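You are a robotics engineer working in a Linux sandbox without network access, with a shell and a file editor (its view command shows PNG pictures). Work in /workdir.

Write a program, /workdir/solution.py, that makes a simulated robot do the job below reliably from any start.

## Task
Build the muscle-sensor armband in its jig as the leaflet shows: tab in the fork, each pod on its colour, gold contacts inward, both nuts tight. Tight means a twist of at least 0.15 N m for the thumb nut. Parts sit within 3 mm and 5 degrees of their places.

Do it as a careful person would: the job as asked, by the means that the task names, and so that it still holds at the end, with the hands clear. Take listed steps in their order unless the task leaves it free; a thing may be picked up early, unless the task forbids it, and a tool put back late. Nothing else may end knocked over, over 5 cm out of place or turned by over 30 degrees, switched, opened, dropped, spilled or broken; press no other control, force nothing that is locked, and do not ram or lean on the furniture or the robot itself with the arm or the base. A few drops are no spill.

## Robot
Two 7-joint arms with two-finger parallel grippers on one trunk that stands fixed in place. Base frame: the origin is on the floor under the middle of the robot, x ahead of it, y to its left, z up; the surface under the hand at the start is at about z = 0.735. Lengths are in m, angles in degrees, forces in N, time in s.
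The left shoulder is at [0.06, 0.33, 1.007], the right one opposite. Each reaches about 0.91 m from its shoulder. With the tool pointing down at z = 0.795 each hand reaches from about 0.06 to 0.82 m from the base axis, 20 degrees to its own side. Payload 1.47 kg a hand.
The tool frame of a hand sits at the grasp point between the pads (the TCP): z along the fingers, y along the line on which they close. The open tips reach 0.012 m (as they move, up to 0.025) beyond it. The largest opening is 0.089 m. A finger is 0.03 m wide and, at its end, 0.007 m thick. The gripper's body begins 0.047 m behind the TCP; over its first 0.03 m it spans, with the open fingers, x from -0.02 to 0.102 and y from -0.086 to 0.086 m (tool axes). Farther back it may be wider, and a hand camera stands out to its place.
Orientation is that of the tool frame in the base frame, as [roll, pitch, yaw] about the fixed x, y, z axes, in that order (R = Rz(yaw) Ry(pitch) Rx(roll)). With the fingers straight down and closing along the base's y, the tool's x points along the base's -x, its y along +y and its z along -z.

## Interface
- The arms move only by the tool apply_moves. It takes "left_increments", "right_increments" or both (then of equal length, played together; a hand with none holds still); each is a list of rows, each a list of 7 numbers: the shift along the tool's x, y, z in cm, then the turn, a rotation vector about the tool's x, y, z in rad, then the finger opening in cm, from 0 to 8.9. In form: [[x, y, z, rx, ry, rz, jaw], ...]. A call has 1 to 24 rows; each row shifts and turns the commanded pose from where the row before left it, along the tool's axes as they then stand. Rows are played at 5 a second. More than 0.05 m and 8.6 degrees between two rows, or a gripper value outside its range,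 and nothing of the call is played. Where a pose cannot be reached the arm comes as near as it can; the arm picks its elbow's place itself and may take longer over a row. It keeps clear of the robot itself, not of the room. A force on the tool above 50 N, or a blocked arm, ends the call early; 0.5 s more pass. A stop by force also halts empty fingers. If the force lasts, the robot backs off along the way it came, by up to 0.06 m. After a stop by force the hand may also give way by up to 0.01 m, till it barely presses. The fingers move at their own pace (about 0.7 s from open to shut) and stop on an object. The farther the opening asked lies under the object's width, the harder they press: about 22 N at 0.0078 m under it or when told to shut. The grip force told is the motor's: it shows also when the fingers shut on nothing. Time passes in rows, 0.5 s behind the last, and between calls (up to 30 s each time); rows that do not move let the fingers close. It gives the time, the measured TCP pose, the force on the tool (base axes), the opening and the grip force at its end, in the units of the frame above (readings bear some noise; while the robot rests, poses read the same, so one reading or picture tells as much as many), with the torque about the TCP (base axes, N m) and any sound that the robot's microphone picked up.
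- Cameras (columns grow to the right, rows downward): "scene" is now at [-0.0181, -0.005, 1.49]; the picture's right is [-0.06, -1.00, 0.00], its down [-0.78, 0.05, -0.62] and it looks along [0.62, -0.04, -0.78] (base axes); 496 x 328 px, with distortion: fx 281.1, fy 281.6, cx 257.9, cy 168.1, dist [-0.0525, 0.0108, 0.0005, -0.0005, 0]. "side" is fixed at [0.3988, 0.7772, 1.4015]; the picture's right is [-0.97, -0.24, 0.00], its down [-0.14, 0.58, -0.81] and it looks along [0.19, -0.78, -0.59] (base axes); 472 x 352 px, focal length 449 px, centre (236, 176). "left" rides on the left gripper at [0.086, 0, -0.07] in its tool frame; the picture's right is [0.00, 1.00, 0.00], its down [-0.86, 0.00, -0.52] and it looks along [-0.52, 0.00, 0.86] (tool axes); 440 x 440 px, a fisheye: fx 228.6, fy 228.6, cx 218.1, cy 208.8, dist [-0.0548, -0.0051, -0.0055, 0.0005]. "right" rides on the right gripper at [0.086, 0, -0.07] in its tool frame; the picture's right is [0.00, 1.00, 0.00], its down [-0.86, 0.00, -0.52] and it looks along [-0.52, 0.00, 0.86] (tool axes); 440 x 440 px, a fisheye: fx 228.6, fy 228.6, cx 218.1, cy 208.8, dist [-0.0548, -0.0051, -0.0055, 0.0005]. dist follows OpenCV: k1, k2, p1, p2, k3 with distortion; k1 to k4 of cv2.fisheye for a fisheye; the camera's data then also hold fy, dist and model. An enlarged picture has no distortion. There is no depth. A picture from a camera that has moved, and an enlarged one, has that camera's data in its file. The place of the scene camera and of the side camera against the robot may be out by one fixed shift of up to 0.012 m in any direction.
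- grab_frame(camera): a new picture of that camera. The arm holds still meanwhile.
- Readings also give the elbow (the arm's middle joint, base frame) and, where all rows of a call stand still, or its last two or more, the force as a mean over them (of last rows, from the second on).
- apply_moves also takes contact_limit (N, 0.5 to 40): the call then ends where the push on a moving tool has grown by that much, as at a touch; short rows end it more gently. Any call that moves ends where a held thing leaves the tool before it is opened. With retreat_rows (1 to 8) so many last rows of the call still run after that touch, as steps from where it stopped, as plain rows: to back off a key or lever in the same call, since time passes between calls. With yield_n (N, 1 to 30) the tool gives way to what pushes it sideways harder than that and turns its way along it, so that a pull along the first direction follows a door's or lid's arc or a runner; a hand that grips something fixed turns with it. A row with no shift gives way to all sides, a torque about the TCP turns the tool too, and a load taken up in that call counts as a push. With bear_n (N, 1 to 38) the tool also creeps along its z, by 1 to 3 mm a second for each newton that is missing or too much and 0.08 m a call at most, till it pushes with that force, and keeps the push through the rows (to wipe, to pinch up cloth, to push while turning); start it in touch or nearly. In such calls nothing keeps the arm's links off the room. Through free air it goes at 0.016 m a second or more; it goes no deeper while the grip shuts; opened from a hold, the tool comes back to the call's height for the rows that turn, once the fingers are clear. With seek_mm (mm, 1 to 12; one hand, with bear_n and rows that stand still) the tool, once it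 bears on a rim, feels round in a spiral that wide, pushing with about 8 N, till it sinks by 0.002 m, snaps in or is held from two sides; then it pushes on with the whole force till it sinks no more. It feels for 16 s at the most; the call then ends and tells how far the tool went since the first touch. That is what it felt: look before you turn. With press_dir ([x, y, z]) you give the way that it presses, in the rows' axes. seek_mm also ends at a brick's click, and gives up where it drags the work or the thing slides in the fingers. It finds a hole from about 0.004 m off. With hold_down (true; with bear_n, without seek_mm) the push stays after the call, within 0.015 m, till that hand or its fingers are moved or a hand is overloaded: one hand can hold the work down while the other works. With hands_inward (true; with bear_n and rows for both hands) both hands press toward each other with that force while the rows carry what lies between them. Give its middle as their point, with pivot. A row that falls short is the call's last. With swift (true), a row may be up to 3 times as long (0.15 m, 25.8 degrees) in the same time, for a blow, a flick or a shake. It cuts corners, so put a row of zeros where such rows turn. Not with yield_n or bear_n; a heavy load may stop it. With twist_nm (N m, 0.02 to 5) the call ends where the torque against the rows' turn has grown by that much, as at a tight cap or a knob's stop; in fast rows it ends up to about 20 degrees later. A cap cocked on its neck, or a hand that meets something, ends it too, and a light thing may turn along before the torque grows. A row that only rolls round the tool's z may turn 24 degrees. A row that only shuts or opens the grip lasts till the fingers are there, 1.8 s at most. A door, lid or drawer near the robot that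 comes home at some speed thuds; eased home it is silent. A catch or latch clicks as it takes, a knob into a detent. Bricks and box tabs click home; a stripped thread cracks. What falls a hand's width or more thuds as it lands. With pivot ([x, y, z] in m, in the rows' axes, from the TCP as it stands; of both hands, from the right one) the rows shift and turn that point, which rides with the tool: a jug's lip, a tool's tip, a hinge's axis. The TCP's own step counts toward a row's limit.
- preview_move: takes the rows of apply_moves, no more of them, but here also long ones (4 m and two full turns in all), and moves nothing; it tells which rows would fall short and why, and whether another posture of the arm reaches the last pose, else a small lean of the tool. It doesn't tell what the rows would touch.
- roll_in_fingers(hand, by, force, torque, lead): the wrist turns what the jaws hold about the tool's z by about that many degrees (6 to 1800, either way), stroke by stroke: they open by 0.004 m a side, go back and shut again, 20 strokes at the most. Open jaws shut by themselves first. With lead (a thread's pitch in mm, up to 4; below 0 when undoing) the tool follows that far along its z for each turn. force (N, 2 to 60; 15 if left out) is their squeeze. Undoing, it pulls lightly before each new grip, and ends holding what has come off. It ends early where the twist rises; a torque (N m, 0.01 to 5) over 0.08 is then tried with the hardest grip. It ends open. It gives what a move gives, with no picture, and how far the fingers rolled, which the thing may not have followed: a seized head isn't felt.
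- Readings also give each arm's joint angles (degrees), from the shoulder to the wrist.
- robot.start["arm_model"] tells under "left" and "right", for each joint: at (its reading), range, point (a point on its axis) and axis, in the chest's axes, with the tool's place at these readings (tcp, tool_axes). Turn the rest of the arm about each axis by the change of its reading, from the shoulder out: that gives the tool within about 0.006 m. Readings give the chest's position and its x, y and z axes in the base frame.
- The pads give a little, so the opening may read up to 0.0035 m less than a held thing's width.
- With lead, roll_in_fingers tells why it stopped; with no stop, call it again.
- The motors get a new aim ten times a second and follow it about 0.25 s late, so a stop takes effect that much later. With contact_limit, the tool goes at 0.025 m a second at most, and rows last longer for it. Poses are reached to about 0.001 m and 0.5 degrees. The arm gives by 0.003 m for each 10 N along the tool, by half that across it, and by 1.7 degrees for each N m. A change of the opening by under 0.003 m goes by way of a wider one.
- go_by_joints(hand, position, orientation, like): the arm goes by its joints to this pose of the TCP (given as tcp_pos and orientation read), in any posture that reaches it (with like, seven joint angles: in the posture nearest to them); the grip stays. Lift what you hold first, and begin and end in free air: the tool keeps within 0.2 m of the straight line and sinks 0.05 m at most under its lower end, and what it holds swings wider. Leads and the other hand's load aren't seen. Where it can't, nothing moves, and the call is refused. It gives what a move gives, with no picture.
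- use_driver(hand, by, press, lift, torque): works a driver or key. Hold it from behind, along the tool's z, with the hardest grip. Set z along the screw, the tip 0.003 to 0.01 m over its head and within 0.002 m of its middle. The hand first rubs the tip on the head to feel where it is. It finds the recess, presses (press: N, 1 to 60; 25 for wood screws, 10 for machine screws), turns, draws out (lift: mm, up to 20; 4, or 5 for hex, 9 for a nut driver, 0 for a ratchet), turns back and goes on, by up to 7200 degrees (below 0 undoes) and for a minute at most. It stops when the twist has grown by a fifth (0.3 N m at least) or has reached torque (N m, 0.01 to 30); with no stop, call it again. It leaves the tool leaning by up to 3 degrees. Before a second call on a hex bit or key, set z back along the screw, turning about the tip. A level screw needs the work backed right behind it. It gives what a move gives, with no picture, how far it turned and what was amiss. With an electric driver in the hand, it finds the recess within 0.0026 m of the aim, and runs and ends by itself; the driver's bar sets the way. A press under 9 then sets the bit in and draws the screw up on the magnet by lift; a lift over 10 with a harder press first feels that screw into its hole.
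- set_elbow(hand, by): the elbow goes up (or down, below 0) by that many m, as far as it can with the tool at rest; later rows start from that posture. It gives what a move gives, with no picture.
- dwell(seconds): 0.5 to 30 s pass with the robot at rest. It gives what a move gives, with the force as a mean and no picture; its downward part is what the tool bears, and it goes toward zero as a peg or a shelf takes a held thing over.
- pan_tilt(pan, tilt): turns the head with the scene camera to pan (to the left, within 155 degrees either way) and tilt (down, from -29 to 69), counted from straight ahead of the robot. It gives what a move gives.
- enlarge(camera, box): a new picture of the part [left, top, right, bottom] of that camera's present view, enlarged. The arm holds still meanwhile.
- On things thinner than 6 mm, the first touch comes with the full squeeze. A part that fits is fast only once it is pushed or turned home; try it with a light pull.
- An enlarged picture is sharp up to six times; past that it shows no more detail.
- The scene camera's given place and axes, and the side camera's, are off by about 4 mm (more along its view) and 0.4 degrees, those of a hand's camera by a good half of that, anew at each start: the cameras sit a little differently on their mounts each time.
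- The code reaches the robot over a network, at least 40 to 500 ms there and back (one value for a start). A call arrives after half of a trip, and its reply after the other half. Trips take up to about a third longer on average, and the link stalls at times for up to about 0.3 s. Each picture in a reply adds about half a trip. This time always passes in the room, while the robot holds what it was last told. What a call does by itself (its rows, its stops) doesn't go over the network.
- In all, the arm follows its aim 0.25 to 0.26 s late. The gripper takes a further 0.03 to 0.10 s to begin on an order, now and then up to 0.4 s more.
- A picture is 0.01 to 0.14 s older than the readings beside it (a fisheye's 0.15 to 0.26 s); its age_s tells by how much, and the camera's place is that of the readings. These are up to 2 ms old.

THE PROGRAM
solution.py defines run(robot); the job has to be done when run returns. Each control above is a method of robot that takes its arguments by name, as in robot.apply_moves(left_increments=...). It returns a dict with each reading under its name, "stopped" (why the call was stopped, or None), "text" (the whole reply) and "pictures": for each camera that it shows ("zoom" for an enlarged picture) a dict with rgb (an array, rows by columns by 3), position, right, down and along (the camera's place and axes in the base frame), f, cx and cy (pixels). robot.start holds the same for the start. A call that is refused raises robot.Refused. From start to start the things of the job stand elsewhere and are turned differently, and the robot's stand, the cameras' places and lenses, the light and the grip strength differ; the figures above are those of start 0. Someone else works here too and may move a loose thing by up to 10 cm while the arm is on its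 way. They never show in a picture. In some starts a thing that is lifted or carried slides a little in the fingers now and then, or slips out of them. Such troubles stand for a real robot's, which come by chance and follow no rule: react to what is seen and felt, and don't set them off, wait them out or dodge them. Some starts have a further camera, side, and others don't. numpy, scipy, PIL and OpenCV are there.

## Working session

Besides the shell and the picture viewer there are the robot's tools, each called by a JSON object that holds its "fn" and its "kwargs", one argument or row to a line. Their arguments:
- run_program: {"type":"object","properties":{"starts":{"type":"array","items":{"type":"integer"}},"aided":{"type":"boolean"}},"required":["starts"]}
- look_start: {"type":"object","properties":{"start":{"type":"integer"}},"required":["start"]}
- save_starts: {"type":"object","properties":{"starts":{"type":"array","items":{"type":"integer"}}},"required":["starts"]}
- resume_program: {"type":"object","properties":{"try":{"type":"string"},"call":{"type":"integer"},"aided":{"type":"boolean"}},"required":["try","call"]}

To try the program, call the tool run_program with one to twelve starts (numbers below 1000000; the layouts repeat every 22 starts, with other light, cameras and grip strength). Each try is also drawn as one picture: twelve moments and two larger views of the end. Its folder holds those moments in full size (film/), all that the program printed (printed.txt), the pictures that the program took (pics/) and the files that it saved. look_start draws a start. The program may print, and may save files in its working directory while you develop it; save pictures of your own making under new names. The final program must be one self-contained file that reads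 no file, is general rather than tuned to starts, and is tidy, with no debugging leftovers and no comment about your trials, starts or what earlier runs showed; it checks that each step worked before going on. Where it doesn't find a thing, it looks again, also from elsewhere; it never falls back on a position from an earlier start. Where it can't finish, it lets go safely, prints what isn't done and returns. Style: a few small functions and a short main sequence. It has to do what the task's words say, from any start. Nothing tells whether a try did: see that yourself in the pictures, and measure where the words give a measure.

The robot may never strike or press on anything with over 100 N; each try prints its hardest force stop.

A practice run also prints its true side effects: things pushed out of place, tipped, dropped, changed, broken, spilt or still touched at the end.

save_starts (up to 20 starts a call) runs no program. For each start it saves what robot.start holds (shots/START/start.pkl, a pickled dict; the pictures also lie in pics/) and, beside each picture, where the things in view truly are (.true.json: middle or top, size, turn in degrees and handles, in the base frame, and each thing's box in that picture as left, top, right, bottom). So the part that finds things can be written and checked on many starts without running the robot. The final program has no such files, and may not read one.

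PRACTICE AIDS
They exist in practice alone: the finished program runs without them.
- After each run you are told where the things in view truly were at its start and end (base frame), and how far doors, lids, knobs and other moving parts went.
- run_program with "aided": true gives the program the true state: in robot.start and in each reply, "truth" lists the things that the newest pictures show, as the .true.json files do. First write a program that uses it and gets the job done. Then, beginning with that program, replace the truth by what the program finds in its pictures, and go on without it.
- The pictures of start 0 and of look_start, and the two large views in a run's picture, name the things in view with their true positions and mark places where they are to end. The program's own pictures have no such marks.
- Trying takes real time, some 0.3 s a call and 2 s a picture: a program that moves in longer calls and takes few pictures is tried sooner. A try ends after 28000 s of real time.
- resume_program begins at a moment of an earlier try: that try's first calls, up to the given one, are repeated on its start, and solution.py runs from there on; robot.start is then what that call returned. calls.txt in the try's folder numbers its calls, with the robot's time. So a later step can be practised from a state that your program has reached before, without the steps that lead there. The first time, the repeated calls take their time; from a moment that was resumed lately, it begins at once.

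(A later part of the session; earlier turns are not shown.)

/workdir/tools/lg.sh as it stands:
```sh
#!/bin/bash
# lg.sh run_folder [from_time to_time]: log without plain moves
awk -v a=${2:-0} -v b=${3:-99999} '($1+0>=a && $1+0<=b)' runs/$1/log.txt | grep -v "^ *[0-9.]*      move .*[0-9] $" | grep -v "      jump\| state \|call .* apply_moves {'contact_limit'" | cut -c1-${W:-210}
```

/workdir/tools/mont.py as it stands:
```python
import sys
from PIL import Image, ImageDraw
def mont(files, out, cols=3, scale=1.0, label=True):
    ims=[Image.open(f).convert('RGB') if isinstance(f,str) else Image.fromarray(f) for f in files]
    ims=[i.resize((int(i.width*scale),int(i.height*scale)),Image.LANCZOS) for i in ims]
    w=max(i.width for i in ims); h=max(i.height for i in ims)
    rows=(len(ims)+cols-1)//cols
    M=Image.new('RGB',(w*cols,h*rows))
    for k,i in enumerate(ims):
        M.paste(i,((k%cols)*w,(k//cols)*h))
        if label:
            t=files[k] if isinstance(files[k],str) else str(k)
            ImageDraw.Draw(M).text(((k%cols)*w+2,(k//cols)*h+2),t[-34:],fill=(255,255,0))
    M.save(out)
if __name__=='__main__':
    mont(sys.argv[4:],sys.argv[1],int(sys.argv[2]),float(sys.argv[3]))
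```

{"fn": "run_program", "kwargs": {
  "starts": [17,18,19,20,21,29,32,33,35,38]
}}

```text
start 17: the program ran to its end; ended at 1315 s after 574 calls; force stops 0; side effects: none; picture: runs/027_start17/film.png
truly, at the start (base frame, m): pod ring middle [0.466, 0.185, 0.768], turned 50.0 degrees; top ring middle [0.514, -0.276, 0.74], turned -125.0 degrees; sensor pod middle [0.453, -0.033, 0.762], turned -69.0 degrees; sensor pod middle [0.586, -0.138, 0.762], turned -50.0 degrees; sensor pod middle [0.766, -0.084, 0.762], turned -23.0 degrees; sensor pod middle [0.6, 0.273, 0.762], turned -51.0 degrees; sensor pod middle [0.69, -0.268, 0.762], turned 129.0 degrees; sensor pod middle [0.662, -0.049, 0.77], turned -46.0 degrees; sensor pod middle [0.784, 0.01, 0.762], turned 178.0 degrees; sensor pod middle [0.66, -0.136, 0.762], turned 10.0 degrees; thumb nut middle [0.523, 0.037, 0.742], turned -69.0 degrees; thumb nut middle [0.784, -0.189, 0.742], turned 99.0 degrees
truly, at the end (base frame, m): pod ring middle [0.647, 0.0, 0.776], turned -90.0 degrees; top ring middle [0.655, 0.0, 0.794], turned -90.0 degrees; sensor pod middle [0.686, -0.042, 0.771], turned 36.0 degrees; sensor pod middle [0.704, -0.015, 0.771], turned 72.0 degrees; sensor pod middle [0.704, 0.017, 0.771], turned 108.0 degrees; sensor pod middle [0.685, 0.043, 0.771], turned 144.0 degrees; sensor pod middle [0.624, 0.042, 0.771], turned -144.0 degrees; sensor pod middle [0.605, 0.016, 0.771], turned -108.0 degrees; sensor pod middle [0.605, -0.016, 0.771], turned -72.0 degrees; sensor pod middle [0.624, -0.042, 0.771], turned -36.0 degrees; thumb nut middle [0.654, 0.054, 0.806], turned -113.0 degrees; thumb nut middle [0.655, -0.052, 0.806], turned 80.0 degrees
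A step failed: the hand met something on its way to the top ring.
The armband is built.

start 18: the program ran to its end; ended at 1755 s after 715 calls; force stops 0; side effects: none; picture: runs/027_start18/film.png
truly, at the start (base frame, m): pod ring middle [0.632, 0.252, 0.768], turned 63.0 degrees; top ring middle [0.558, -0.262, 0.74], turned -161.0 degrees; sensor pod middle [0.505, 0.004, 0.762], turned 148.0 degrees; sensor pod middle [0.67, -0.285, 0.762], turned 90.0 degrees; sensor pod middle [0.79, -0.202, 0.762], turned -40.0 degrees; sensor pod middle [0.643, 0.042, 0.762], turned 176.0 degrees; sensor pod middle [0.498, -0.049, 0.762], turned -74.0 degrees; sensor pod middle [0.783, -0.303, 0.762], turned -123.0 degrees; sensor pod middle [0.672, 0.101, 0.762], turned -81.0 degrees; sensor pod middle [0.688, -0.08, 0.77], turned -175.0 degrees; thumb nut middle [0.768, -0.048, 0.742], turned 100.0 degrees; thumb nut middle [0.705, -0.512, 0.742], turned 138.0 degrees; leaflet middle [0.914, -0.1, 0.868], turned -90.0 degrees
truly, at the end (base frame, m): pod ring middle [0.647, -0.1, 0.776], turned -90.0 degrees; top ring middle [0.655, -0.1, 0.794], turned -90.0 degrees; sensor pod middle [0.685, -0.141, 0.771], turned 36.0 degrees; sensor pod middle [0.704, -0.115, 0.771], turned 72.0 degrees; sensor pod middle [0.704, -0.083, 0.771], turned 108.0 degrees; sensor pod middle [0.685, -0.057, 0.771], turned 144.0 degrees; sensor pod middle [0.624, -0.058, 0.771], turned -144.0 degrees; sensor pod middle [0.605, -0.084, 0.771], turned -108.0 degrees; sensor pod middle [0.605, -0.116, 0.771], turned -72.0 degrees; sensor pod middle [0.624, -0.142, 0.771], turned -36.0 degrees; thumb nut middle [0.655, -0.152, 0.806], turned 15.0 degrees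; thumb nut middle [0.654, -0.046, 0.806], turned 172.0 degrees
The armband is built.

start 19: the program ran to its end; ended at 1444 s after 636 calls; force stops 0; side effects: none; picture: runs/027_start19/film.png
truly, at the start (base frame, m): pod ring middle [0.513, 0.182, 0.768], turned -65.0 degrees; top ring middle [0.633, -0.139, 0.74], turned -1.0 degrees; sensor pod middle [0.627, 0.446, 0.762], turned -22.0 degrees; sensor pod middle [0.608, -0.258, 0.762], turned -84.0 degrees; sensor pod middle [0.614, 0.046, 0.77], turned 126.0 degrees; sensor pod middle [0.864, 0.357, 0.762], turned -156.0 degrees; sensor pod middle [0.683, 0.035, 0.77], turned -126.0 degrees; sensor pod middle [0.72, 0.174, 0.762], turned 29.0 degrees; sensor pod middle [0.64, 0.002, 0.77], turned -115.0 degrees; sensor pod middle [0.73, -0.311, 0.762], turned -91.0 degrees; thumb nut middle [0.757, -0.263, 0.742], turned 130.0 degrees; thumb nut middle [0.516, -0.278, 0.742], turned 127.0 degrees
truly, at the end (base frame, m): pod ring middle [0.698, 0.05, 0.776], turned -90.0 degrees; top ring middle [0.705, 0.05, 0.794], turned -90.0 degrees; sensor pod middle [0.736, 0.008, 0.771], turned 36.0 degrees; sensor pod middle [0.755, 0.034, 0.771], turned 72.0 degrees; sensor pod middle [0.755, 0.067, 0.771], turned 108.0 degrees; sensor pod middle [0.736, 0.093, 0.771], turned 144.0 degrees; sensor pod middle [0.675, 0.093, 0.771], turned -144.0 degrees; sensor pod middle [0.656, 0.066, 0.771], turned -108.0 degrees; sensor pod middle [0.656, 0.034, 0.771], turned -72.0 degrees; sensor pod middle [0.675, 0.008, 0.771], turned -36.0 degrees; thumb nut middle [0.705, 0.103, 0.806], turned 78.0 degrees; thumb nut middle [0.706, -0.003, 0.806], turned 78.0 degrees
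A step failed: the hand met something on its way to the top ring.
The armband is built.

start 20: the program ran to its end; ended at 1255 s after 601 calls; force stops 0; side effects: none; picture: runs/027_start20/film.png
truly, at the start (base frame, m): pod ring middle [0.496, 0.255, 0.768], turned -4.0 degrees; top ring middle [0.476, 0.044, 0.74], turned -69.0 degrees; sensor pod middle [0.675, 0.556, 0.762], turned -46.0 degrees; sensor pod middle [0.754, 0.221, 0.762], turned 164.0 degrees; sensor pod middle [0.498, -0.106, 0.762], turned 100.0 degrees; sensor pod middle [0.806, 0.393, 0.762], turned 133.0 degrees; sensor pod middle [0.677, 0.142, 0.77], turned -167.0 degrees; sensor pod middle [0.651, 0.355, 0.762], turned -145.0 degrees; sensor pod middle [0.635, 0.31, 0.762], turned -35.0 degrees; sensor pod middle [0.679, -0.1, 0.762], turned 113.0 degrees; thumb nut middle [0.664, -0.146, 0.742], turned -128.0 degrees; thumb nut middle [0.665, 0.017, 0.742], turned 87.0 degrees
truly, at the end (base frame, m): pod ring middle [0.647, 0.15, 0.776], turned -90.0 degrees; top ring middle [0.655, 0.15, 0.794], turned -90.0 degrees; sensor pod middle [0.686, 0.108, 0.771], turned 36.0 degrees; sensor pod middle [0.705, 0.134, 0.771], turned 72.0 degrees; sensor pod middle [0.705, 0.166, 0.771], turned 108.0 degrees; sensor pod middle [0.686, 0.192, 0.771], turned 144.0 degrees; sensor pod middle [0.624, 0.192, 0.771], turned -144.0 degrees; sensor pod middle [0.605, 0.166, 0.771], turned -108.0 degrees; sensor pod middle [0.606, 0.134, 0.771], turned -72.0 degrees; sensor pod middle [0.625, 0.108, 0.771], turned -36.0 degrees; thumb nut middle [0.655, 0.097, 0.806], turned -147.0 degrees; thumb nut middle [0.655, 0.203, 0.806], turned 52.0 degrees
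The armband is built.

start 21: the program ran to its end; ended at 1361 s after 645 calls; force stops 0; side effects: none; picture: runs/027_start21/film.png
truly, at the start (base frame, m): pod ring middle [0.626, 0.304, 0.768], turned -126.0 degrees; top ring middle [0.468, -0.15, 0.74], turned -90.0 degrees; sensor pod middle [0.632, -0.01, 0.77], turned -10.0 degrees; sensor pod middle [0.739, -0.333, 0.77], turned 75.0 degrees; sensor pod middle [0.512, 0.075, 0.743], turned 106.0 degrees; sensor pod middle [0.767, 0.025, 0.762], turned 82.0 degrees; sensor pod middle [0.58, -0.183, 0.762], turned 177.0 degrees; sensor pod middle [0.72, 0.126, 0.77], turned -32.0 degrees; sensor pod middle [0.423, 0.033, 0.762], turned 72.0 degrees; sensor pod middle [0.584, -0.232, 0.762], turned 94.0 degrees; thumb nut middle [0.601, -0.129, 0.742], turned -21.0 degrees; thumb nut middle [0.707, -0.212, 0.742], turned -84.0 degrees
truly, at the end (base frame, m): pod ring middle [0.647, 0.001, 0.776], turned -89.0 degrees; top ring middle [0.655, 0.0, 0.794], turned -90.0 degrees; sensor pod middle [0.686, -0.042, 0.771], turned 37.0 degrees; sensor pod middle [0.705, -0.015, 0.771], turned 72.0 degrees; sensor pod middle [0.704, 0.017, 0.771], turned 109.0 degrees; sensor pod middle [0.685, 0.043, 0.771], turned 144.0 degrees; sensor pod middle [0.624, 0.042, 0.771], turned -144.0 degrees; sensor pod middle [0.605, 0.016, 0.771], turned -108.0 degrees; sensor pod middle [0.606, -0.016, 0.771], turned -72.0 degrees; sensor pod middle [0.625, -0.042, 0.771], turned -36.0 degrees; thumb nut middle [0.656, -0.052, 0.806], turned -56.0 degrees; thumb nut middle [0.655, 0.054, 0.806], turned -124.0 degrees
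A step failed: the top ring is not in the fingers.
The armband is built.

start 29: the program ran to its end; ended at 1688 s after 839 calls; force stops 0; side effects: none; picture: runs/027_start29/film.png
truly, at the start (base frame, m): pod ring middle [0.527, 0.248, 0.768], turned -129.0 degrees; top ring middle [0.47, -0.148, 0.74], turned -130.0 degrees; sensor pod middle [0.665, 0.245, 0.762], turned -26.0 degrees; sensor pod middle [0.667, -0.326, 0.762], turned -81.0 degrees; sensor pod middle [0.613, 0.029, 0.77], turned 8.0 degrees; sensor pod middle [0.707, -0.018, 0.77], turned -172.0 degrees; sensor pod middle [0.422, -0.175, 0.772], turned 176.0 degrees; sensor pod middle [0.765, 0.041, 0.762], turned 71.0 degrees; sensor pod middle [0.651, -0.009, 0.77], turned -167.0 degrees; sensor pod middle [0.593, -0.025, 0.77], turned 9.0 degrees; thumb nut middle [0.615, -0.301, 0.742], turned -176.0 degrees; thumb nut middle [0.664, -0.154, 0.742], turned -162.0 degrees
truly, at the end (base frame, m): pod ring middle [0.647, 0.0, 0.776], turned -90.0 degrees; top ring middle [0.655, 0.001, 0.794], turned -90.0 degrees; sensor pod middle [0.686, -0.042, 0.771], turned 36.0 degrees; sensor pod middle [0.705, -0.015, 0.771], turned 72.0 degrees; sensor pod middle [0.705, 0.017, 0.771], turned 108.0 degrees; sensor pod middle [0.686, 0.043, 0.771], turned 144.0 degrees; sensor pod middle [0.624, 0.042, 0.771], turned -144.0 degrees; sensor pod middle [0.605, 0.016, 0.771], turned -108.0 degrees; sensor pod middle [0.606, -0.016, 0.771], turned -72.0 degrees; sensor pod middle [0.625, -0.042, 0.771], turned -36.0 degrees; thumb nut middle [0.656, -0.053, 0.806], turned 151.0 degrees; thumb nut middle [0.655, 0.053, 0.806], turned 134.0 degrees
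A step failed: the right arm was stopped on its way.
A step failed: the right arm was stopped on its way.
A step failed: the blue pod is not in the fingers.
The armband is built.

start 32: the program ran to its end; ended at 2847 s after 1237 calls; force stops 0; side effects: none; picture: runs/027_start32/film.png
truly, at the start (base frame, m): pod ring middle [0.5, 0.27, 0.768], turned -90.0 degrees; top ring middle [0.53, -0.154, 0.74], turned 21.0 degrees; sensor pod middle [0.588, 0.074, 0.77], turned -67.0 degrees; sensor pod middle [0.484, 0.015, 0.762], turned -121.0 degrees; sensor pod middle [0.626, 0.22, 0.762], turned 140.0 degrees; sensor pod middle [0.647, 0.287, 0.762], turned 63.0 degrees; sensor pod middle [0.636, -0.291, 0.762], turned 176.0 degrees; sensor pod middle [0.631, 0.473, 0.762], turned 147.0 degrees; sensor pod middle [0.827, 0.422, 0.762], turned 63.0 degrees; sensor pod middle [0.707, 0.177, 0.77], turned -165.0 degrees; thumb nut middle [0.658, -0.046, 0.742], turned -161.0 degrees; thumb nut middle [0.78, -0.151, 0.742], turned -2.0 degrees; leaflet middle [0.863, 0.099, 0.868], turned -91.0 degrees
truly, at the end (base frame, m): pod ring middle [0.647, 0.101, 0.776], turned -90.0 degrees; top ring middle [0.53, -0.154, 0.74], turned 21.0 degrees; sensor pod middle [0.687, 0.059, 0.771], turned 36.0 degrees; sensor pod middle [0.705, 0.085, 0.771], turned 70.0 degrees; sensor pod middle [0.705, 0.117, 0.771], turned 108.0 degrees; sensor pod middle [0.686, 0.143, 0.771], turned 145.0 degrees; sensor pod middle [0.636, -0.291, 0.762], turned 176.0 degrees; sensor pod middle [0.631, 0.473, 0.762], turned 147.0 degrees; sensor pod middle [0.827, 0.422, 0.762], turned 63.0 degrees; sensor pod middle [0.625, 0.058, 0.771], turned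 -36.0 degrees; thumb nut middle [0.658, -0.046, 0.742], turned -161.0 degrees; thumb nut middle [0.78, -0.151, 0.742], turned -2.0 degrees
A step failed: the white pod is no longer there.
A step failed: the white pod is not to be found.
A step failed: the white pod is not to be found.
Not done: white pod, purple pod, blue pod, top ring, first nut, second nut.

start 33: the program ran to its end; ended at 1924 s after 801 calls; force stops 0; side effects: none; picture: runs/027_start33/film.png
truly, at the start (base frame, m): pod ring middle [0.539, 0.348, 0.768], turned 121.0 degrees; top ring middle [0.669, -0.019, 0.74], turned 155.0 degrees; sensor pod middle [0.847, 0.443, 0.748], turned -123.0 degrees; sensor pod middle [0.714, 0.239, 0.77], turned -39.0 degrees; sensor pod middle [0.536, 0.129, 0.762], turned -139.0 degrees; sensor pod middle [0.655, 0.486, 0.762], turned 169.0 degrees; sensor pod middle [0.694, 0.104, 0.762], turned 147.0 degrees; sensor pod middle [0.685, 0.393, 0.762], turned -72.0 degrees; sensor pod middle [0.89, 0.492, 0.743], turned -116.0 degrees; sensor pod middle [0.451, -0.081, 0.762], turned -24.0 degrees; thumb nut middle [0.784, -0.158, 0.742], turned 171.0 degrees; thumb nut middle [0.563, 0.201, 0.742], turned -110.0 degrees
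truly, at the end (base frame, m): pod ring middle [0.697, 0.2, 0.776], turned -90.0 degrees; top ring middle [0.705, 0.201, 0.794], turned -90.0 degrees; sensor pod middle [0.736, 0.158, 0.771], turned -144.0 degrees; sensor pod middle [0.755, 0.185, 0.771], turned 72.0 degrees; sensor pod middle [0.754, 0.217, 0.771], turned 108.0 degrees; sensor pod middle [0.735, 0.243, 0.771], turned 144.0 degrees; sensor pod middle [0.674, 0.242, 0.771], turned -144.0 degrees; sensor pod middle [0.655, 0.216, 0.771], turned -107.0 degrees; sensor pod middle [0.655, 0.184, 0.771], turned -72.0 degrees; sensor pod middle [0.675, 0.158, 0.771], turned -36.0 degrees; thumb nut middle [0.705, 0.147, 0.806], turned 144.0 degrees; thumb nut middle [0.705, 0.253, 0.806], turned -153.0 degrees
A step failed: the hand met something on its way to the red pod.
A step failed: the hand met something on its way to the red pod.
A step failed: the white pod does not get to its place.
A step failed: the second nut is not in the fingers.
The armband is built.

start 35: the program ran to its end; ended at 1412 s after 651 calls; force stops 0; side effects: none; picture: runs/027_start35/film.png
truly, at the start (base frame, m): pod ring middle [0.542, 0.301, 0.768], turned 67.0 degrees; top ring middle [0.643, -0.012, 0.74], turned 77.0 degrees; sensor pod middle [0.799, 0.542, 0.762], turned -158.0 degrees; sensor pod middle [0.519, -0.165, 0.762], turned 102.0 degrees; sensor pod middle [0.448, -0.043, 0.762], turned 132.0 degrees; sensor pod middle [0.677, 0.346, 0.762], turned 178.0 degrees; sensor pod middle [0.679, 0.298, 0.762], turned -83.0 degrees; sensor pod middle [0.685, 0.524, 0.748], turned 27.0 degrees; sensor pod middle [0.679, 0.163, 0.77], turned -77.0 degrees; sensor pod middle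 [0.602, 0.145, 0.77], turned -133.0 degrees; thumb nut middle [0.508, -0.08, 0.742], turned -113.0 degrees; thumb nut middle [0.828, -0.178, 0.742], turned -24.0 degrees
truly, at the end (base frame, m): pod ring middle [0.647, 0.15, 0.776], turned -90.0 degrees; top ring middle [0.655, 0.15, 0.794], turned 90.0 degrees; sensor pod middle [0.686, 0.108, 0.771], turned 36.0 degrees; sensor pod middle [0.704, 0.134, 0.771], turned 72.0 degrees; sensor pod middle [0.704, 0.167, 0.771], turned 108.0 degrees; sensor pod middle [0.685, 0.193, 0.771], turned 144.0 degrees; sensor pod middle [0.624, 0.192, 0.771], turned -144.0 degrees; sensor pod middle [0.605, 0.166, 0.771], turned -108.0 degrees; sensor pod middle [0.605, 0.134, 0.771], turned -72.0 degrees; sensor pod middle [0.624, 0.108, 0.771], turned -36.0 degrees; thumb nut middle [0.655, 0.097, 0.806], turned -151.0 degrees; thumb nut middle [0.654, 0.203, 0.806], turned -85.0 degrees
The armband is built.

start 38: the program ran to its end; ended at 1486 s after 636 calls; force stops 0; side effects: none; picture: runs/027_start38/film.png
truly, at the start (base frame, m): pod ring middle [0.616, 0.244, 0.768], turned -55.0 degrees; top ring middle [0.5, -0.002, 0.74], turned -170.0 degrees; sensor pod middle [0.698, 0.08, 0.77], turned -179.0 degrees; sensor pod middle [0.602, -0.145, 0.762], turned -79.0 degrees; sensor pod middle [0.829, 0.008, 0.762], turned -167.0 degrees; sensor pod middle [0.716, 0.379, 0.762], turned -109.0 degrees; sensor pod middle [0.458, -0.226, 0.762], turned -107.0 degrees; sensor pod middle [0.667, -0.092, 0.762], turned 135.0 degrees; sensor pod middle [0.73, 0.489, 0.762], turned 161.0 degrees; sensor pod middle [0.704, -0.219, 0.762], turned -4.0 degrees; thumb nut middle [0.63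, -0.199, 0.742], turned -139.0 degrees; thumb nut middle [0.726, -0.179, 0.742], turned 19.0 degrees
truly, at the end (base frame, m): pod ring middle [0.697, 0.051, 0.776], turned -89.0 degrees; top ring middle [0.706, 0.051, 0.794], turned 91.0 degrees; sensor pod middle [0.736, 0.009, 0.771], turned 36.0 degrees; sensor pod middle [0.755, 0.035, 0.771], turned 72.0 degrees; sensor pod middle [0.755, 0.067, 0.771], turned 108.0 degrees; sensor pod middle [0.736, 0.093, 0.771], turned 145.0 degrees; sensor pod middle [0.674, 0.093, 0.771], turned -143.0 degrees; sensor pod middle [0.656, 0.066, 0.771], turned -107.0 degrees; sensor pod middle [0.656, 0.034, 0.771], turned -72.0 degrees; sensor pod middle [0.675, 0.008, 0.771], turned -36.0 degrees; thumb nut middle [0.705, 0.104, 0.806], turned -176.0 degrees; thumb nut middle [0.706, -0.002, 0.806], turned 141.0 degrees
A step failed: the yellow pod has moved too far in the fingers.
The armband is built.
```

```bash
cd /workdir; awk 'NR%6==1' v/monitor.txt | head -20; for r in runs/027_*; do echo $r $(grep "survey o" $r/log.txt | tail -1) $(tail -1 $r/log.txt); done; W=200 tools/lg.sh 027_start33 | grep -i "red\|TROUBLE" | grep -v "  pods " | cut -c1-220
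```

```text
nohup: failed to run command 'setsid': No such file or directory
runs/027_start17 1110.0 survey o069 real 8 total 1590 cpu 189 rss 350 1314.6 END real 1908
runs/027_start18 1536.2 survey o084 real 9 total 2043 cpu 217 rss 349 1755.0 END real 2435
runs/027_start19 1240.3 survey o077 real 9 total 1741 cpu 180 rss 349 1444.2 END real 2056
runs/027_start20 1051.9 survey o072 real 7 total 1589 cpu 191 rss 350 1255.2 END real 1913
runs/027_start21 1159.7 survey o074 real 8 total 1757 cpu 199 rss 350 1361.2 END real 2073
runs/027_start29 1490.3 survey o097 real 5 total 2122 cpu 351 rss 350 1687.7 END real 2492
runs/027_start32 2353.6 survey o110 real 28 total 3260 cpu 900 rss 350 2846.9 END real 3931
runs/027_start33 1689.0 survey o097 real 6 total 2098 cpu 235 rss 350 1924.2 END real 2541
runs/027_start35 1205.2 survey o077 real 7 total 1773 cpu 239 rss 350 1412.4 END real 2099
runs/027_start38 1276.7 survey o077 real 8 total 1785 cpu 218 rss 350 1486.3 END real 2110
  98.0   found red pod 0.77 (821.3 447.8 747.9|yaw 159.4 tilt 90.0)
  98.0 SEEK red pod 0.7685795189362562 (821.3 447.8 747.9|yaw 159.4 tilt 90.0) []
 143.4   inspect red pod True o012 g0.83 m130 (820.5 447.7 748.8|yaw -141.5 tilt 89.8) d[-0.9 -0.1  0.8] r[-0.2  0.2 -0.3]  real 13
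 575.2   plan red pod ('left', '(-18.2 -0.8 17.4|yaw 0.0 tilt 60.0)', 0.0168, '(837.7 444.5 766.9|yaw 172.0 tilt 29.8)') real 0.5
 575.2 TRANSFER red pod seat (820.5 447.7 748.8|yaw -141.5 tilt 89.8)
 594.5   inspect red pod True o039 g0.86 m88 (820.8 447.9 748.0|yaw -104.7 tilt 90.0) d[ 0.3  0.1 -0.7] r[-0.1 -0.2  0. ]  real 11
 594.5   plan red pod ('left', '(-18.2 -0.8 17.4|yaw 0.0 tilt 60.0)', 0.0168, '(838.0 444.7 766.2|yaw 172.0 tilt 30.0)') real 1.0
 604.4 TROUBLE the hand met something on its way to the red pod
 604.4 CLEAR the hand met something on its way to the red pod
 611.2   plan red pod ('left', '(-18.2 -0.8 17.4|yaw 0.0 tilt 60.0)', 0.0168, '(838.0 444.7 766.2|yaw 172.0 tilt 30.0)') real 1.1
 611.2 TRANSFER red pod seat (820.8 447.9 748.0|yaw -104.7 tilt 90.0)
 630.5   inspect red pod True o041 g0.85 m88 (820.4 447.7 748.4|yaw -131.4 tilt 89.9) d[-0.5 -0.2  0.4] r[ 0.1  0.1 -0. ]  real 12
 630.5   plan red pod ('left', '(-18.2 -0.8 17.4|yaw 0.0 tilt 60.0)', 0.0168, '(837.6 444.5 766.5|yaw 172.0 tilt 29.9)') real 1.4
 640.8 TROUBLE the hand met something on its way to the red pod
 640.8 CLEAR the hand met something on its way to the red pod
 648.1   plan red pod ('left', '(-18.2 -0.8 17.4|yaw 0.0 tilt 60.0)', 0.0168, '(837.6 444.5 766.5|yaw 172.0 tilt 29.9)') real 0.7
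 648.1 TRANSFER red pod seat (820.4 447.7 748.4|yaw -131.4 tilt 89.9)
 667.1   inspect red pod True o043 g0.86 m89 (820.9 447.7 748.3|yaw -123.8 tilt 89.9) d[ 0.5  0.  -0.1] r[ 0. -0.  0.]  real 10
 667.1   plan red pod ('left', '(-18.2 -0.8 17.4|yaw 0.0 tilt 60.0)', 0.0168, '(838.1 444.5 766.4|yaw 171.9 tilt 29.9)') real 1.9
 689.9    flipped red 0.77 45 -> 0.81 56
 689.9   measure red pod o044 g0.77 m45 g0.81 m56 (474.4 132.1 853.0|yaw -173.3 tilt 89.0) in tool d[-44.9   1.   24.7] r[  -0.7 -178.8    0.4] 
 697.6   measure red pod o045 g0.77 m70 (498.9 133.1 825.5|yaw 89.3 tilt 1.5) in tool d[-1.  -0.1  1.1] r[-0.6 -1.4  0.2] 
 721.1   inspect red pod True o046 g0.81 m87 (499.5 133.9 734.4|yaw 90.0 tilt 0.2) d[ 1.5 -0.1 -0.5] r[ 0.2  0.1 -0. ]  real 8
 721.1 RESULT red pod not seated (499.5 133.9 734.4|yaw 90.0 tilt 0.2)
 727.0   plan red pod ('left', '(4.0 -0.8 50.0|yaw 180.0 tilt 0.0)', 0.0168, '(500.4 137.7 784.4|yaw -90.0 tilt 0.2)') real 1.4
 727.0 TRANSFER red pod seat (499.5 133.9 734.4|yaw 90.0 tilt 0.2)
 744.7   inspect red pod True o048 g0.79 m83 (499.5 133.9 735.3|yaw 90.3 tilt 0.3) d[-0.   0.   0.8] r[-0.4 -0.2  0.3]  real 9
 744.7   plan red pod ('left', '(4.0 -0.8 50.0|yaw 180.0 tilt 0.0)', 0.0168, '(500.1 138.1 785.3|yaw -89.7 tilt 0.3)') real 0.9
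 763.4   measure red pod o049 g0.75 m65 (736.8 154.9 820.7|yaw -144.4 tilt 1.4) in tool d[-1.3  1.1  0.9] r[-0.4  1.5  0.1] 
 786.4   inspect red pod True o050 g0.81 m79 (736.9 156.4 743.8|yaw -144.3 tilt 0.2) d[ 0.1  0.  -0.1] r[ 0.2  0.1 -0.2]  real 12
 786.4 RESULT red pod done (736.9 156.4 743.8|yaw -144.3 tilt 0.2)
1082.2 TROUBLE the white pod does not get to its place
1683.1 TROUBLE the second nut is not in the fingers
1737.9    call 787 apply_moves {'bear_n': 4, 'seek_mm': 4} stopped: stopped in row 1 (left hand): it sank and bears again, or is held from two sides; the commanded pose is now the measured one | left 
```

```bash
cd /workdir; W=220 tools/lg.sh 027_start32 | grep -i "white\|TROUBLE\|CLEAR\|sought\|calibrate" | grep -v "  pods " | cut -c1-220
```

```text
  41.3 calibrate left (657.0 100.7 735.0|yaw -89.8 tilt 0.0) mount [-2.3 -0.3 -4. ] [-0.28, 0.06, 0.01] [('o001', '0.78'), ('o002', '0.67'), ('o003', '0.50'), ('o004', '0.52'), ('o005', '0.35'), ('o006', '0.26')] leaflet
  67.5 calibrate right (657.0 100.7 735.0|yaw -89.8 tilt 0.0) mount [4.7 0.9 0.3] [0.01, 0.05, -0.1] [('o007', '0.42'), ('o008', '0.45'), ('o009', '0.69'), ('o010', '0.61')] leaflet (775.5 108.0 734.9|yaw -92.6 tilt 0.2)
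  72.4   found white pod 0.76 (755.5 -75.6 744.0|yaw 179.2 tilt 90.0)
 103.5   sought 1.00 (649.3 287.5 735.2|yaw -117.5 tilt 0.3)
 113.1   sought 1.00 (709.7 177.8 742.0|yaw 14.7 tilt 0.7)
 113.1 SEEK white pod 0.7639917183502235 (755.5 -75.6 744.0|yaw 179.2 tilt 90.0) []
 145.8   inspect white pod False o014 g0.28 m22 g0.45 m65 g0.50 m94 g0.50 m96 g0.49 m95 g0.50 m93 g0.49 m92 g0.50 m93 (735.3 -37.2 756.7|yaw 1.0 tilt 87.0) d[-20.2  38.4  12.7] r[  37.9    5.1 -173.3]  real 63
 227.4   inspect white pod False o015 g0.37 m54 g0.42 m79 g0.45 m70 g0.50 m79 g0.36 m60 g0.36 m58 g0.36 m57 g0.35 m72 (772.8 101.1 758.2|yaw 48.3 tilt 79.1) d[ -6.3 -10.4  14.2] r[-16.4 -81.7   0.9]  real 49
 275.9   inspect white pod False o016 g0.20 m16 g0.38 m64 g0.48 m73 g0.54 m93 g0.47 m87 g0.48 m78 g0.49 m92 g0.54 m101 (737.1 -46.0 754.4|yaw 16.7 tilt 85.8) d[-18.4  29.7  10.4] r[ 113.5   -9.3 -138.6]  real 48
 328.3   inspect white pod False o017 g0.22 m41 g0.30 m49 g0.31 m55 g0.41 m60 g0.40 m62 g0.33 m61 g0.33 m59 g0.34 m60 (708.3 171.8 742.5|yaw -91.9 tilt 81.5) d[11.  -9.2 -1.5] r[-10.3  -9.9 -16.1]  real 50
 367.7   inspect white pod False o018 g0.28 m54 g0.34 m56 g0.28 m58 g0.26 m50 (745.5 311.8 752.6|yaw -9.7 tilt 81.5) d[-32.8  -0.7   8.7] r[  7.5 -15.1  -8.7]  real 19
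 403.8    flipped white 0.30 62 -> 0.37 67
 419.5   inspect white pod False o019 g0.37 m67 g0.35 m67 g0.35 m66 g0.43 m53 g0.38 m65 g0.41 m77 g0.41 m76 g0.41 m74 (735.9 -94.3 753.0|yaw 177.6 tilt 85.9) d[-25.2 -47.2   9. ] r[ -1.7  -5.9 -62.4]  real 51
 466.9   inspect white pod False o020 g0.53 m49 g0.53 m51 g0.56 m85 g0.55 m84 g0.45 m70 g0.49 m76 g0.48 m88 g0.50 m90 (739.9 -47.0 751.4|yaw 32.8 tilt 81.6) d[ 19.7 -12.8   7.4] r[ 51.8 -71.1 -73.8]  real 51
 542.7   inspect white pod False o021 g0.28 m21 g0.30 m47 g0.47 m69 g0.51 m76 g0.48 m79 g0.51 m85 g0.51 m85 g0.51 m85 (721.1 -82.5 772.5|yaw -177.2 tilt 86.8) d[-34.4  -6.9  28.6] r[ 3.1 10.4  3.3]  real 39
 542.7   sought 0.00 None
 566.3   sought 1.00 (633.8 473.8 734.9|yaw -33.2 tilt 0.4)
 615.3   found white pod 0.77 (755.7 -75.5 744.0|yaw 179.5 tilt 90.0)
1658.0 SEEK white pod 0.7738329613540005 (755.7 -75.5 744.0|yaw 179.5 tilt 90.0) [array([ 0.7, -0.1,  0.8])]
1669.9    flipped white 0.43 59 -> 0.50 76
1683.1   inspect white pod False o096 g0.43 m59 g0.50 m76 g0.46 m82 g0.52 m101 g0.47 m86 g0.49 m87 g0.44 m75 g0.46 m81 (722.8 -26.8 769.9|yaw -0.7 tilt 89.9) d[-32.9  48.6  25.9] r[-52.7   0.7 171.9]  real 36
1722.6   inspect white pod False o097 g0.22 m59 g0.21 m59 g0.32 m63 g0.35 m64 (652.1 60.6 741.8|yaw 115.7 tilt 73.3) d[ -5.   21.7 -64.2] r[ 13.2 -56.4 -82.7]  real 18
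1766.0    flipped white 0.48 85 -> 0.60 108
1783.1   inspect white pod True o098 g0.60 m108 g0.59 m107 g0.60 m107 g0.59 m107 g0.54 m101 g0.59 m99 g0.59 m101 g0.59 m101 (737.8 -100.0 753.8|yaw -179.4 tilt 88.5) d[ 17.7 -68.1   9.8] r[-6.9 -9.4 90.3]  real 44
1783.1   sought 1.00 (737.8 -100.0 753.8|yaw -179.4 tilt 88.5)
1783.1   plan white pod ('left', '(0.0 24.4 42.4|yaw -90.0 tilt 60.0)', 0.026, '(732.8 -58.2 778.8|yaw 85.0 tilt 30.1)') real 0.8
1783.1 TRANSFER white pod seat (737.8 -100.0 753.8|yaw -179.4 tilt 88.5)
1810.8    flipped white 0.40 48 -> 0.41 51
1810.8   inspect white pod False o099 g0.34 m37 g0.40 m48 g0.41 m51 g0.42 m52 g0.40 m49 (739.9 -46.3 737.3|yaw 8.6 tilt 65.8) d[  2.1  53.7 -16.4] r[  30.4  -31.9 -166.1]  real 19
1810.8 TROUBLE the white pod is no longer there
1810.8 CLEAR the white pod is no longer there
1827.8   found white pod 0.60 (760.0 -75.6 748.0|yaw -173.5 tilt 90.0)
1827.8 SEEK white pod 0.5982077334623084 (760.0 -75.6 748.0|yaw -173.5 tilt 90.0) [array([ 0.7, -0.1,  0.8])]
1883.3   inspect white pod False o101 g0.41 m78 g0.50 m94 g0.50 m94 g0.55 m96 g0.46 m81 g0.48 m85 g0.49 m86 g0.49 m85 (726.0 -81.0 768.1|yaw 178.2 tilt 86.0) d[-34.   -5.4  20.1] r[ 3.7 41.5  6.4]  real 40
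1923.7   inspect white pod False o102 g0.29 m58 g0.30 m61 g0.31 m49 g0.36 m44 (695.2 29.6 748.0|yaw -86.8 tilt 84.8) d[30.4  8.8 -4. ] r[35.7 -4.9  0.4]  real 16
1963.1   inspect white pod False o103 g0.23 m32 g0.19 m35 g0.23 m56 g0.31 m64 (620.3 29.6 737.6|yaw 90.2 tilt 89.6) d[-26.1  46.7 -72.4] r[-58.9 -66.  -78.5]  real 16
2009.0   inspect white pod False o104 g0.23 m34 g0.24 m42 g0.49 m30 g0.41 m42 g0.31 m33 g0.30 m40 g0.45 m20 g0.50 m27 (574.3 78.1 729.3|yaw 43.6 tilt 65.8) d[ 11.1  14.1 -22.7] r[  31.7 -120.4  -19.3]  real 37
2066.1   inspect white pod False o105 g0.16 m46 g0.41 m54 g0.39 m52 g0.49 m54 g0.48 m52 g0.45 m53 g0.46 m54 g0.45 m51 (567.3 117.6 744.2|yaw 2.0 tilt 80.3) d[-14.5  15.9  -7.7] r[ 10.4 -17.    3.4]  real 35
2123.2   inspect white pod False o106 g0.38 m44 g0.45 m52 g0.47 m65 g0.48 m96 g0.45 m83 g0.47 m86 g0.42 m76 g0.45 m76 (758.9 -47.4 778.0|yaw -68.6 tilt 43.6) d[-1.1 28.2 30. ] r[-72.2  13.2  55. ]  real 32
2191.0   inspect white pod False o107 g0.37 m48 g0.37 m50 g0.36 m48 g0.44 m53 g0.44 m57 g0.44 m57 g0.44 m54 g0.41 m63 (709.0 135.0 757.8|yaw 172.6 tilt 71.5) d[-26.8 -41.    5.8] r[ -3.3 -29.3 -99.2]  real 38
2247.0   inspect white pod False o108 g0.38 m49 g0.38 m48 g0.40 m68 g0.40 m68 (736.2 -151.2 746.1|yaw 0.2 tilt 89.8) d[ 1.5 36.8  2.1] r[ 0.2 -7.1 -0.1]  real 16
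2338.3   inspect white pod False o109 g0.39 m40 g0.55 m39 g0.44 m52 g0.50 m94 g0.45 m81 g0.47 m84 g0.52 m93 g0.51 m97 (719.5 -27.3 774.7|yaw 0.6 tilt 86.6) d[-40.4  48.3  26.7] r[-151.5   -2.5   96.5]  real 40
2338.3   sought 0.00 None
2338.3 CLEAR the white pod is not to be found
2353.6   found white pod 0.00 None
2353.6 SEEK white pod 0 None [array([ 0.7, -0.1,  0.8])]
2418.5   inspect white pod False o111 g0.51 m94 g0.54 m102 g0.53 m101 g0.58 m94 g0.50 m87 g0.48 m84 g0.51 m89 g0.51 m89 (717.6 -25.4 774.3|yaw 0.4 tilt 86.5) d[-45.7 -15.8  30.3] r[ -4.  -33.8  28.6]  real 38
2459.2   inspect white pod False o112 g0.21 m58 g0.21 m53 g0.28 m49 g0.30 m56 (672.6 28.3 756.5|yaw -87.5 tilt 60.7) d[ 61.8 -12.1  13.5] r[ -24.5 -117.2   12.2]  real 17
2508.9   inspect white pod False o113 g0.37 m30 g0.38 m32 g0.38 m32 g0.48 m33 g0.48 m30 g0.47 m33 g0.48 m33 g0.48 m33 (567.5 126.5 732.0|yaw 172.7 tilt 87.3) d[  3.8  54.3 -24. ] r[173.   -1.8  38. ]  real 37
2564.2    flipped white 0.45 29 -> 0.50 41
2564.2   inspect white pod False o114 g0.25 m29 g0.40 m55 g0.44 m58 g0.48 m42 g0.45 m29 g0.50 m41 g0.50 m40 g0.50 m42 (566.6 129.3 738.3|yaw -170.8 tilt 89.0) d[ -9.3  20.9 -17.7] r[   9.5    0.  -162. ]  real 36
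2623.8    flipped white 0.32 58 -> 0.32 60
2623.8   inspect white pod False o115 g0.28 m49 g0.28 m49 g0.43 m58 g0.24 m53 g0.34 m61 g0.32 m58 g0.32 m60 g0.33 m60 (671.3 171.4 739.3|yaw 94.1 tilt 80.3) d[ -4.9 -15.3 -16.7] r[-20.1  91.  137.6]  real 37
2670.6   inspect white pod False o116 g0.58 m85 g0.57 m81 g0.57 m80 g0.57 m80 g0.59 m86 g0.59 m86 g0.59 m86 g0.59 m86 (738.8 426.1 747.4|yaw 0.2 tilt 89.9) d[ 7.3 37.1  3.5] r[ -8.7  -0.2 179.7]  real 34
2701.2   inspect white pod False o117 g0.35 m34 g0.33 m52 g0.35 m52 g0.29 m53 (717.5 -14.8 740.2|yaw 33.7 tilt 69.4) d[ 4.2  5.2 -3.8] r[-20.6  -9.7 -26.7]  real 15
2751.3    flipped white 0.34 54 -> 0.37 61
2751.3   inspect white pod False o118 g0.40 m54 g0.40 m53 g0.40 m54 g0.38 m61 g0.43 m59 g0.34 m54 g0.37 m61 g0.37 m66 (713.2 -221.4 779.7|yaw -179.3 tilt 88.6) d[-21.6 -32.4  35.7] r[  68.2   -2.5 -166.5]  real 40
2802.0   inspect white pod False o119 g0.16 m38 g0.28 m43 g0.34 m51 g0.33 m53 (675.3 26.4 727.2|yaw 90.0 tilt 31.0) d[ 10.2   6.8 -15.8] r[-24.7  21.5 -64.3]  real 19
2819.4   sought 0.00 None
2819.4 CLEAR the white pod is not to be found
2846.9 CLEAR None
```

```bash
cd /workdir; python3 tools/mont.py v/m1.jpg 2 0.9 runs/027_start33/o012_*.jpg runs/027_start33/o039_*.jpg runs/027_start33/o044_*.jpg runs/027_start33/o045_*.jpg runs/027_start33/o046_*.jpg runs/027_start33/o048_*.jpg runs/027_start33/o049_*.jpg runs/027_start33/o050_*.jpg
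```

```text
(no output)
```

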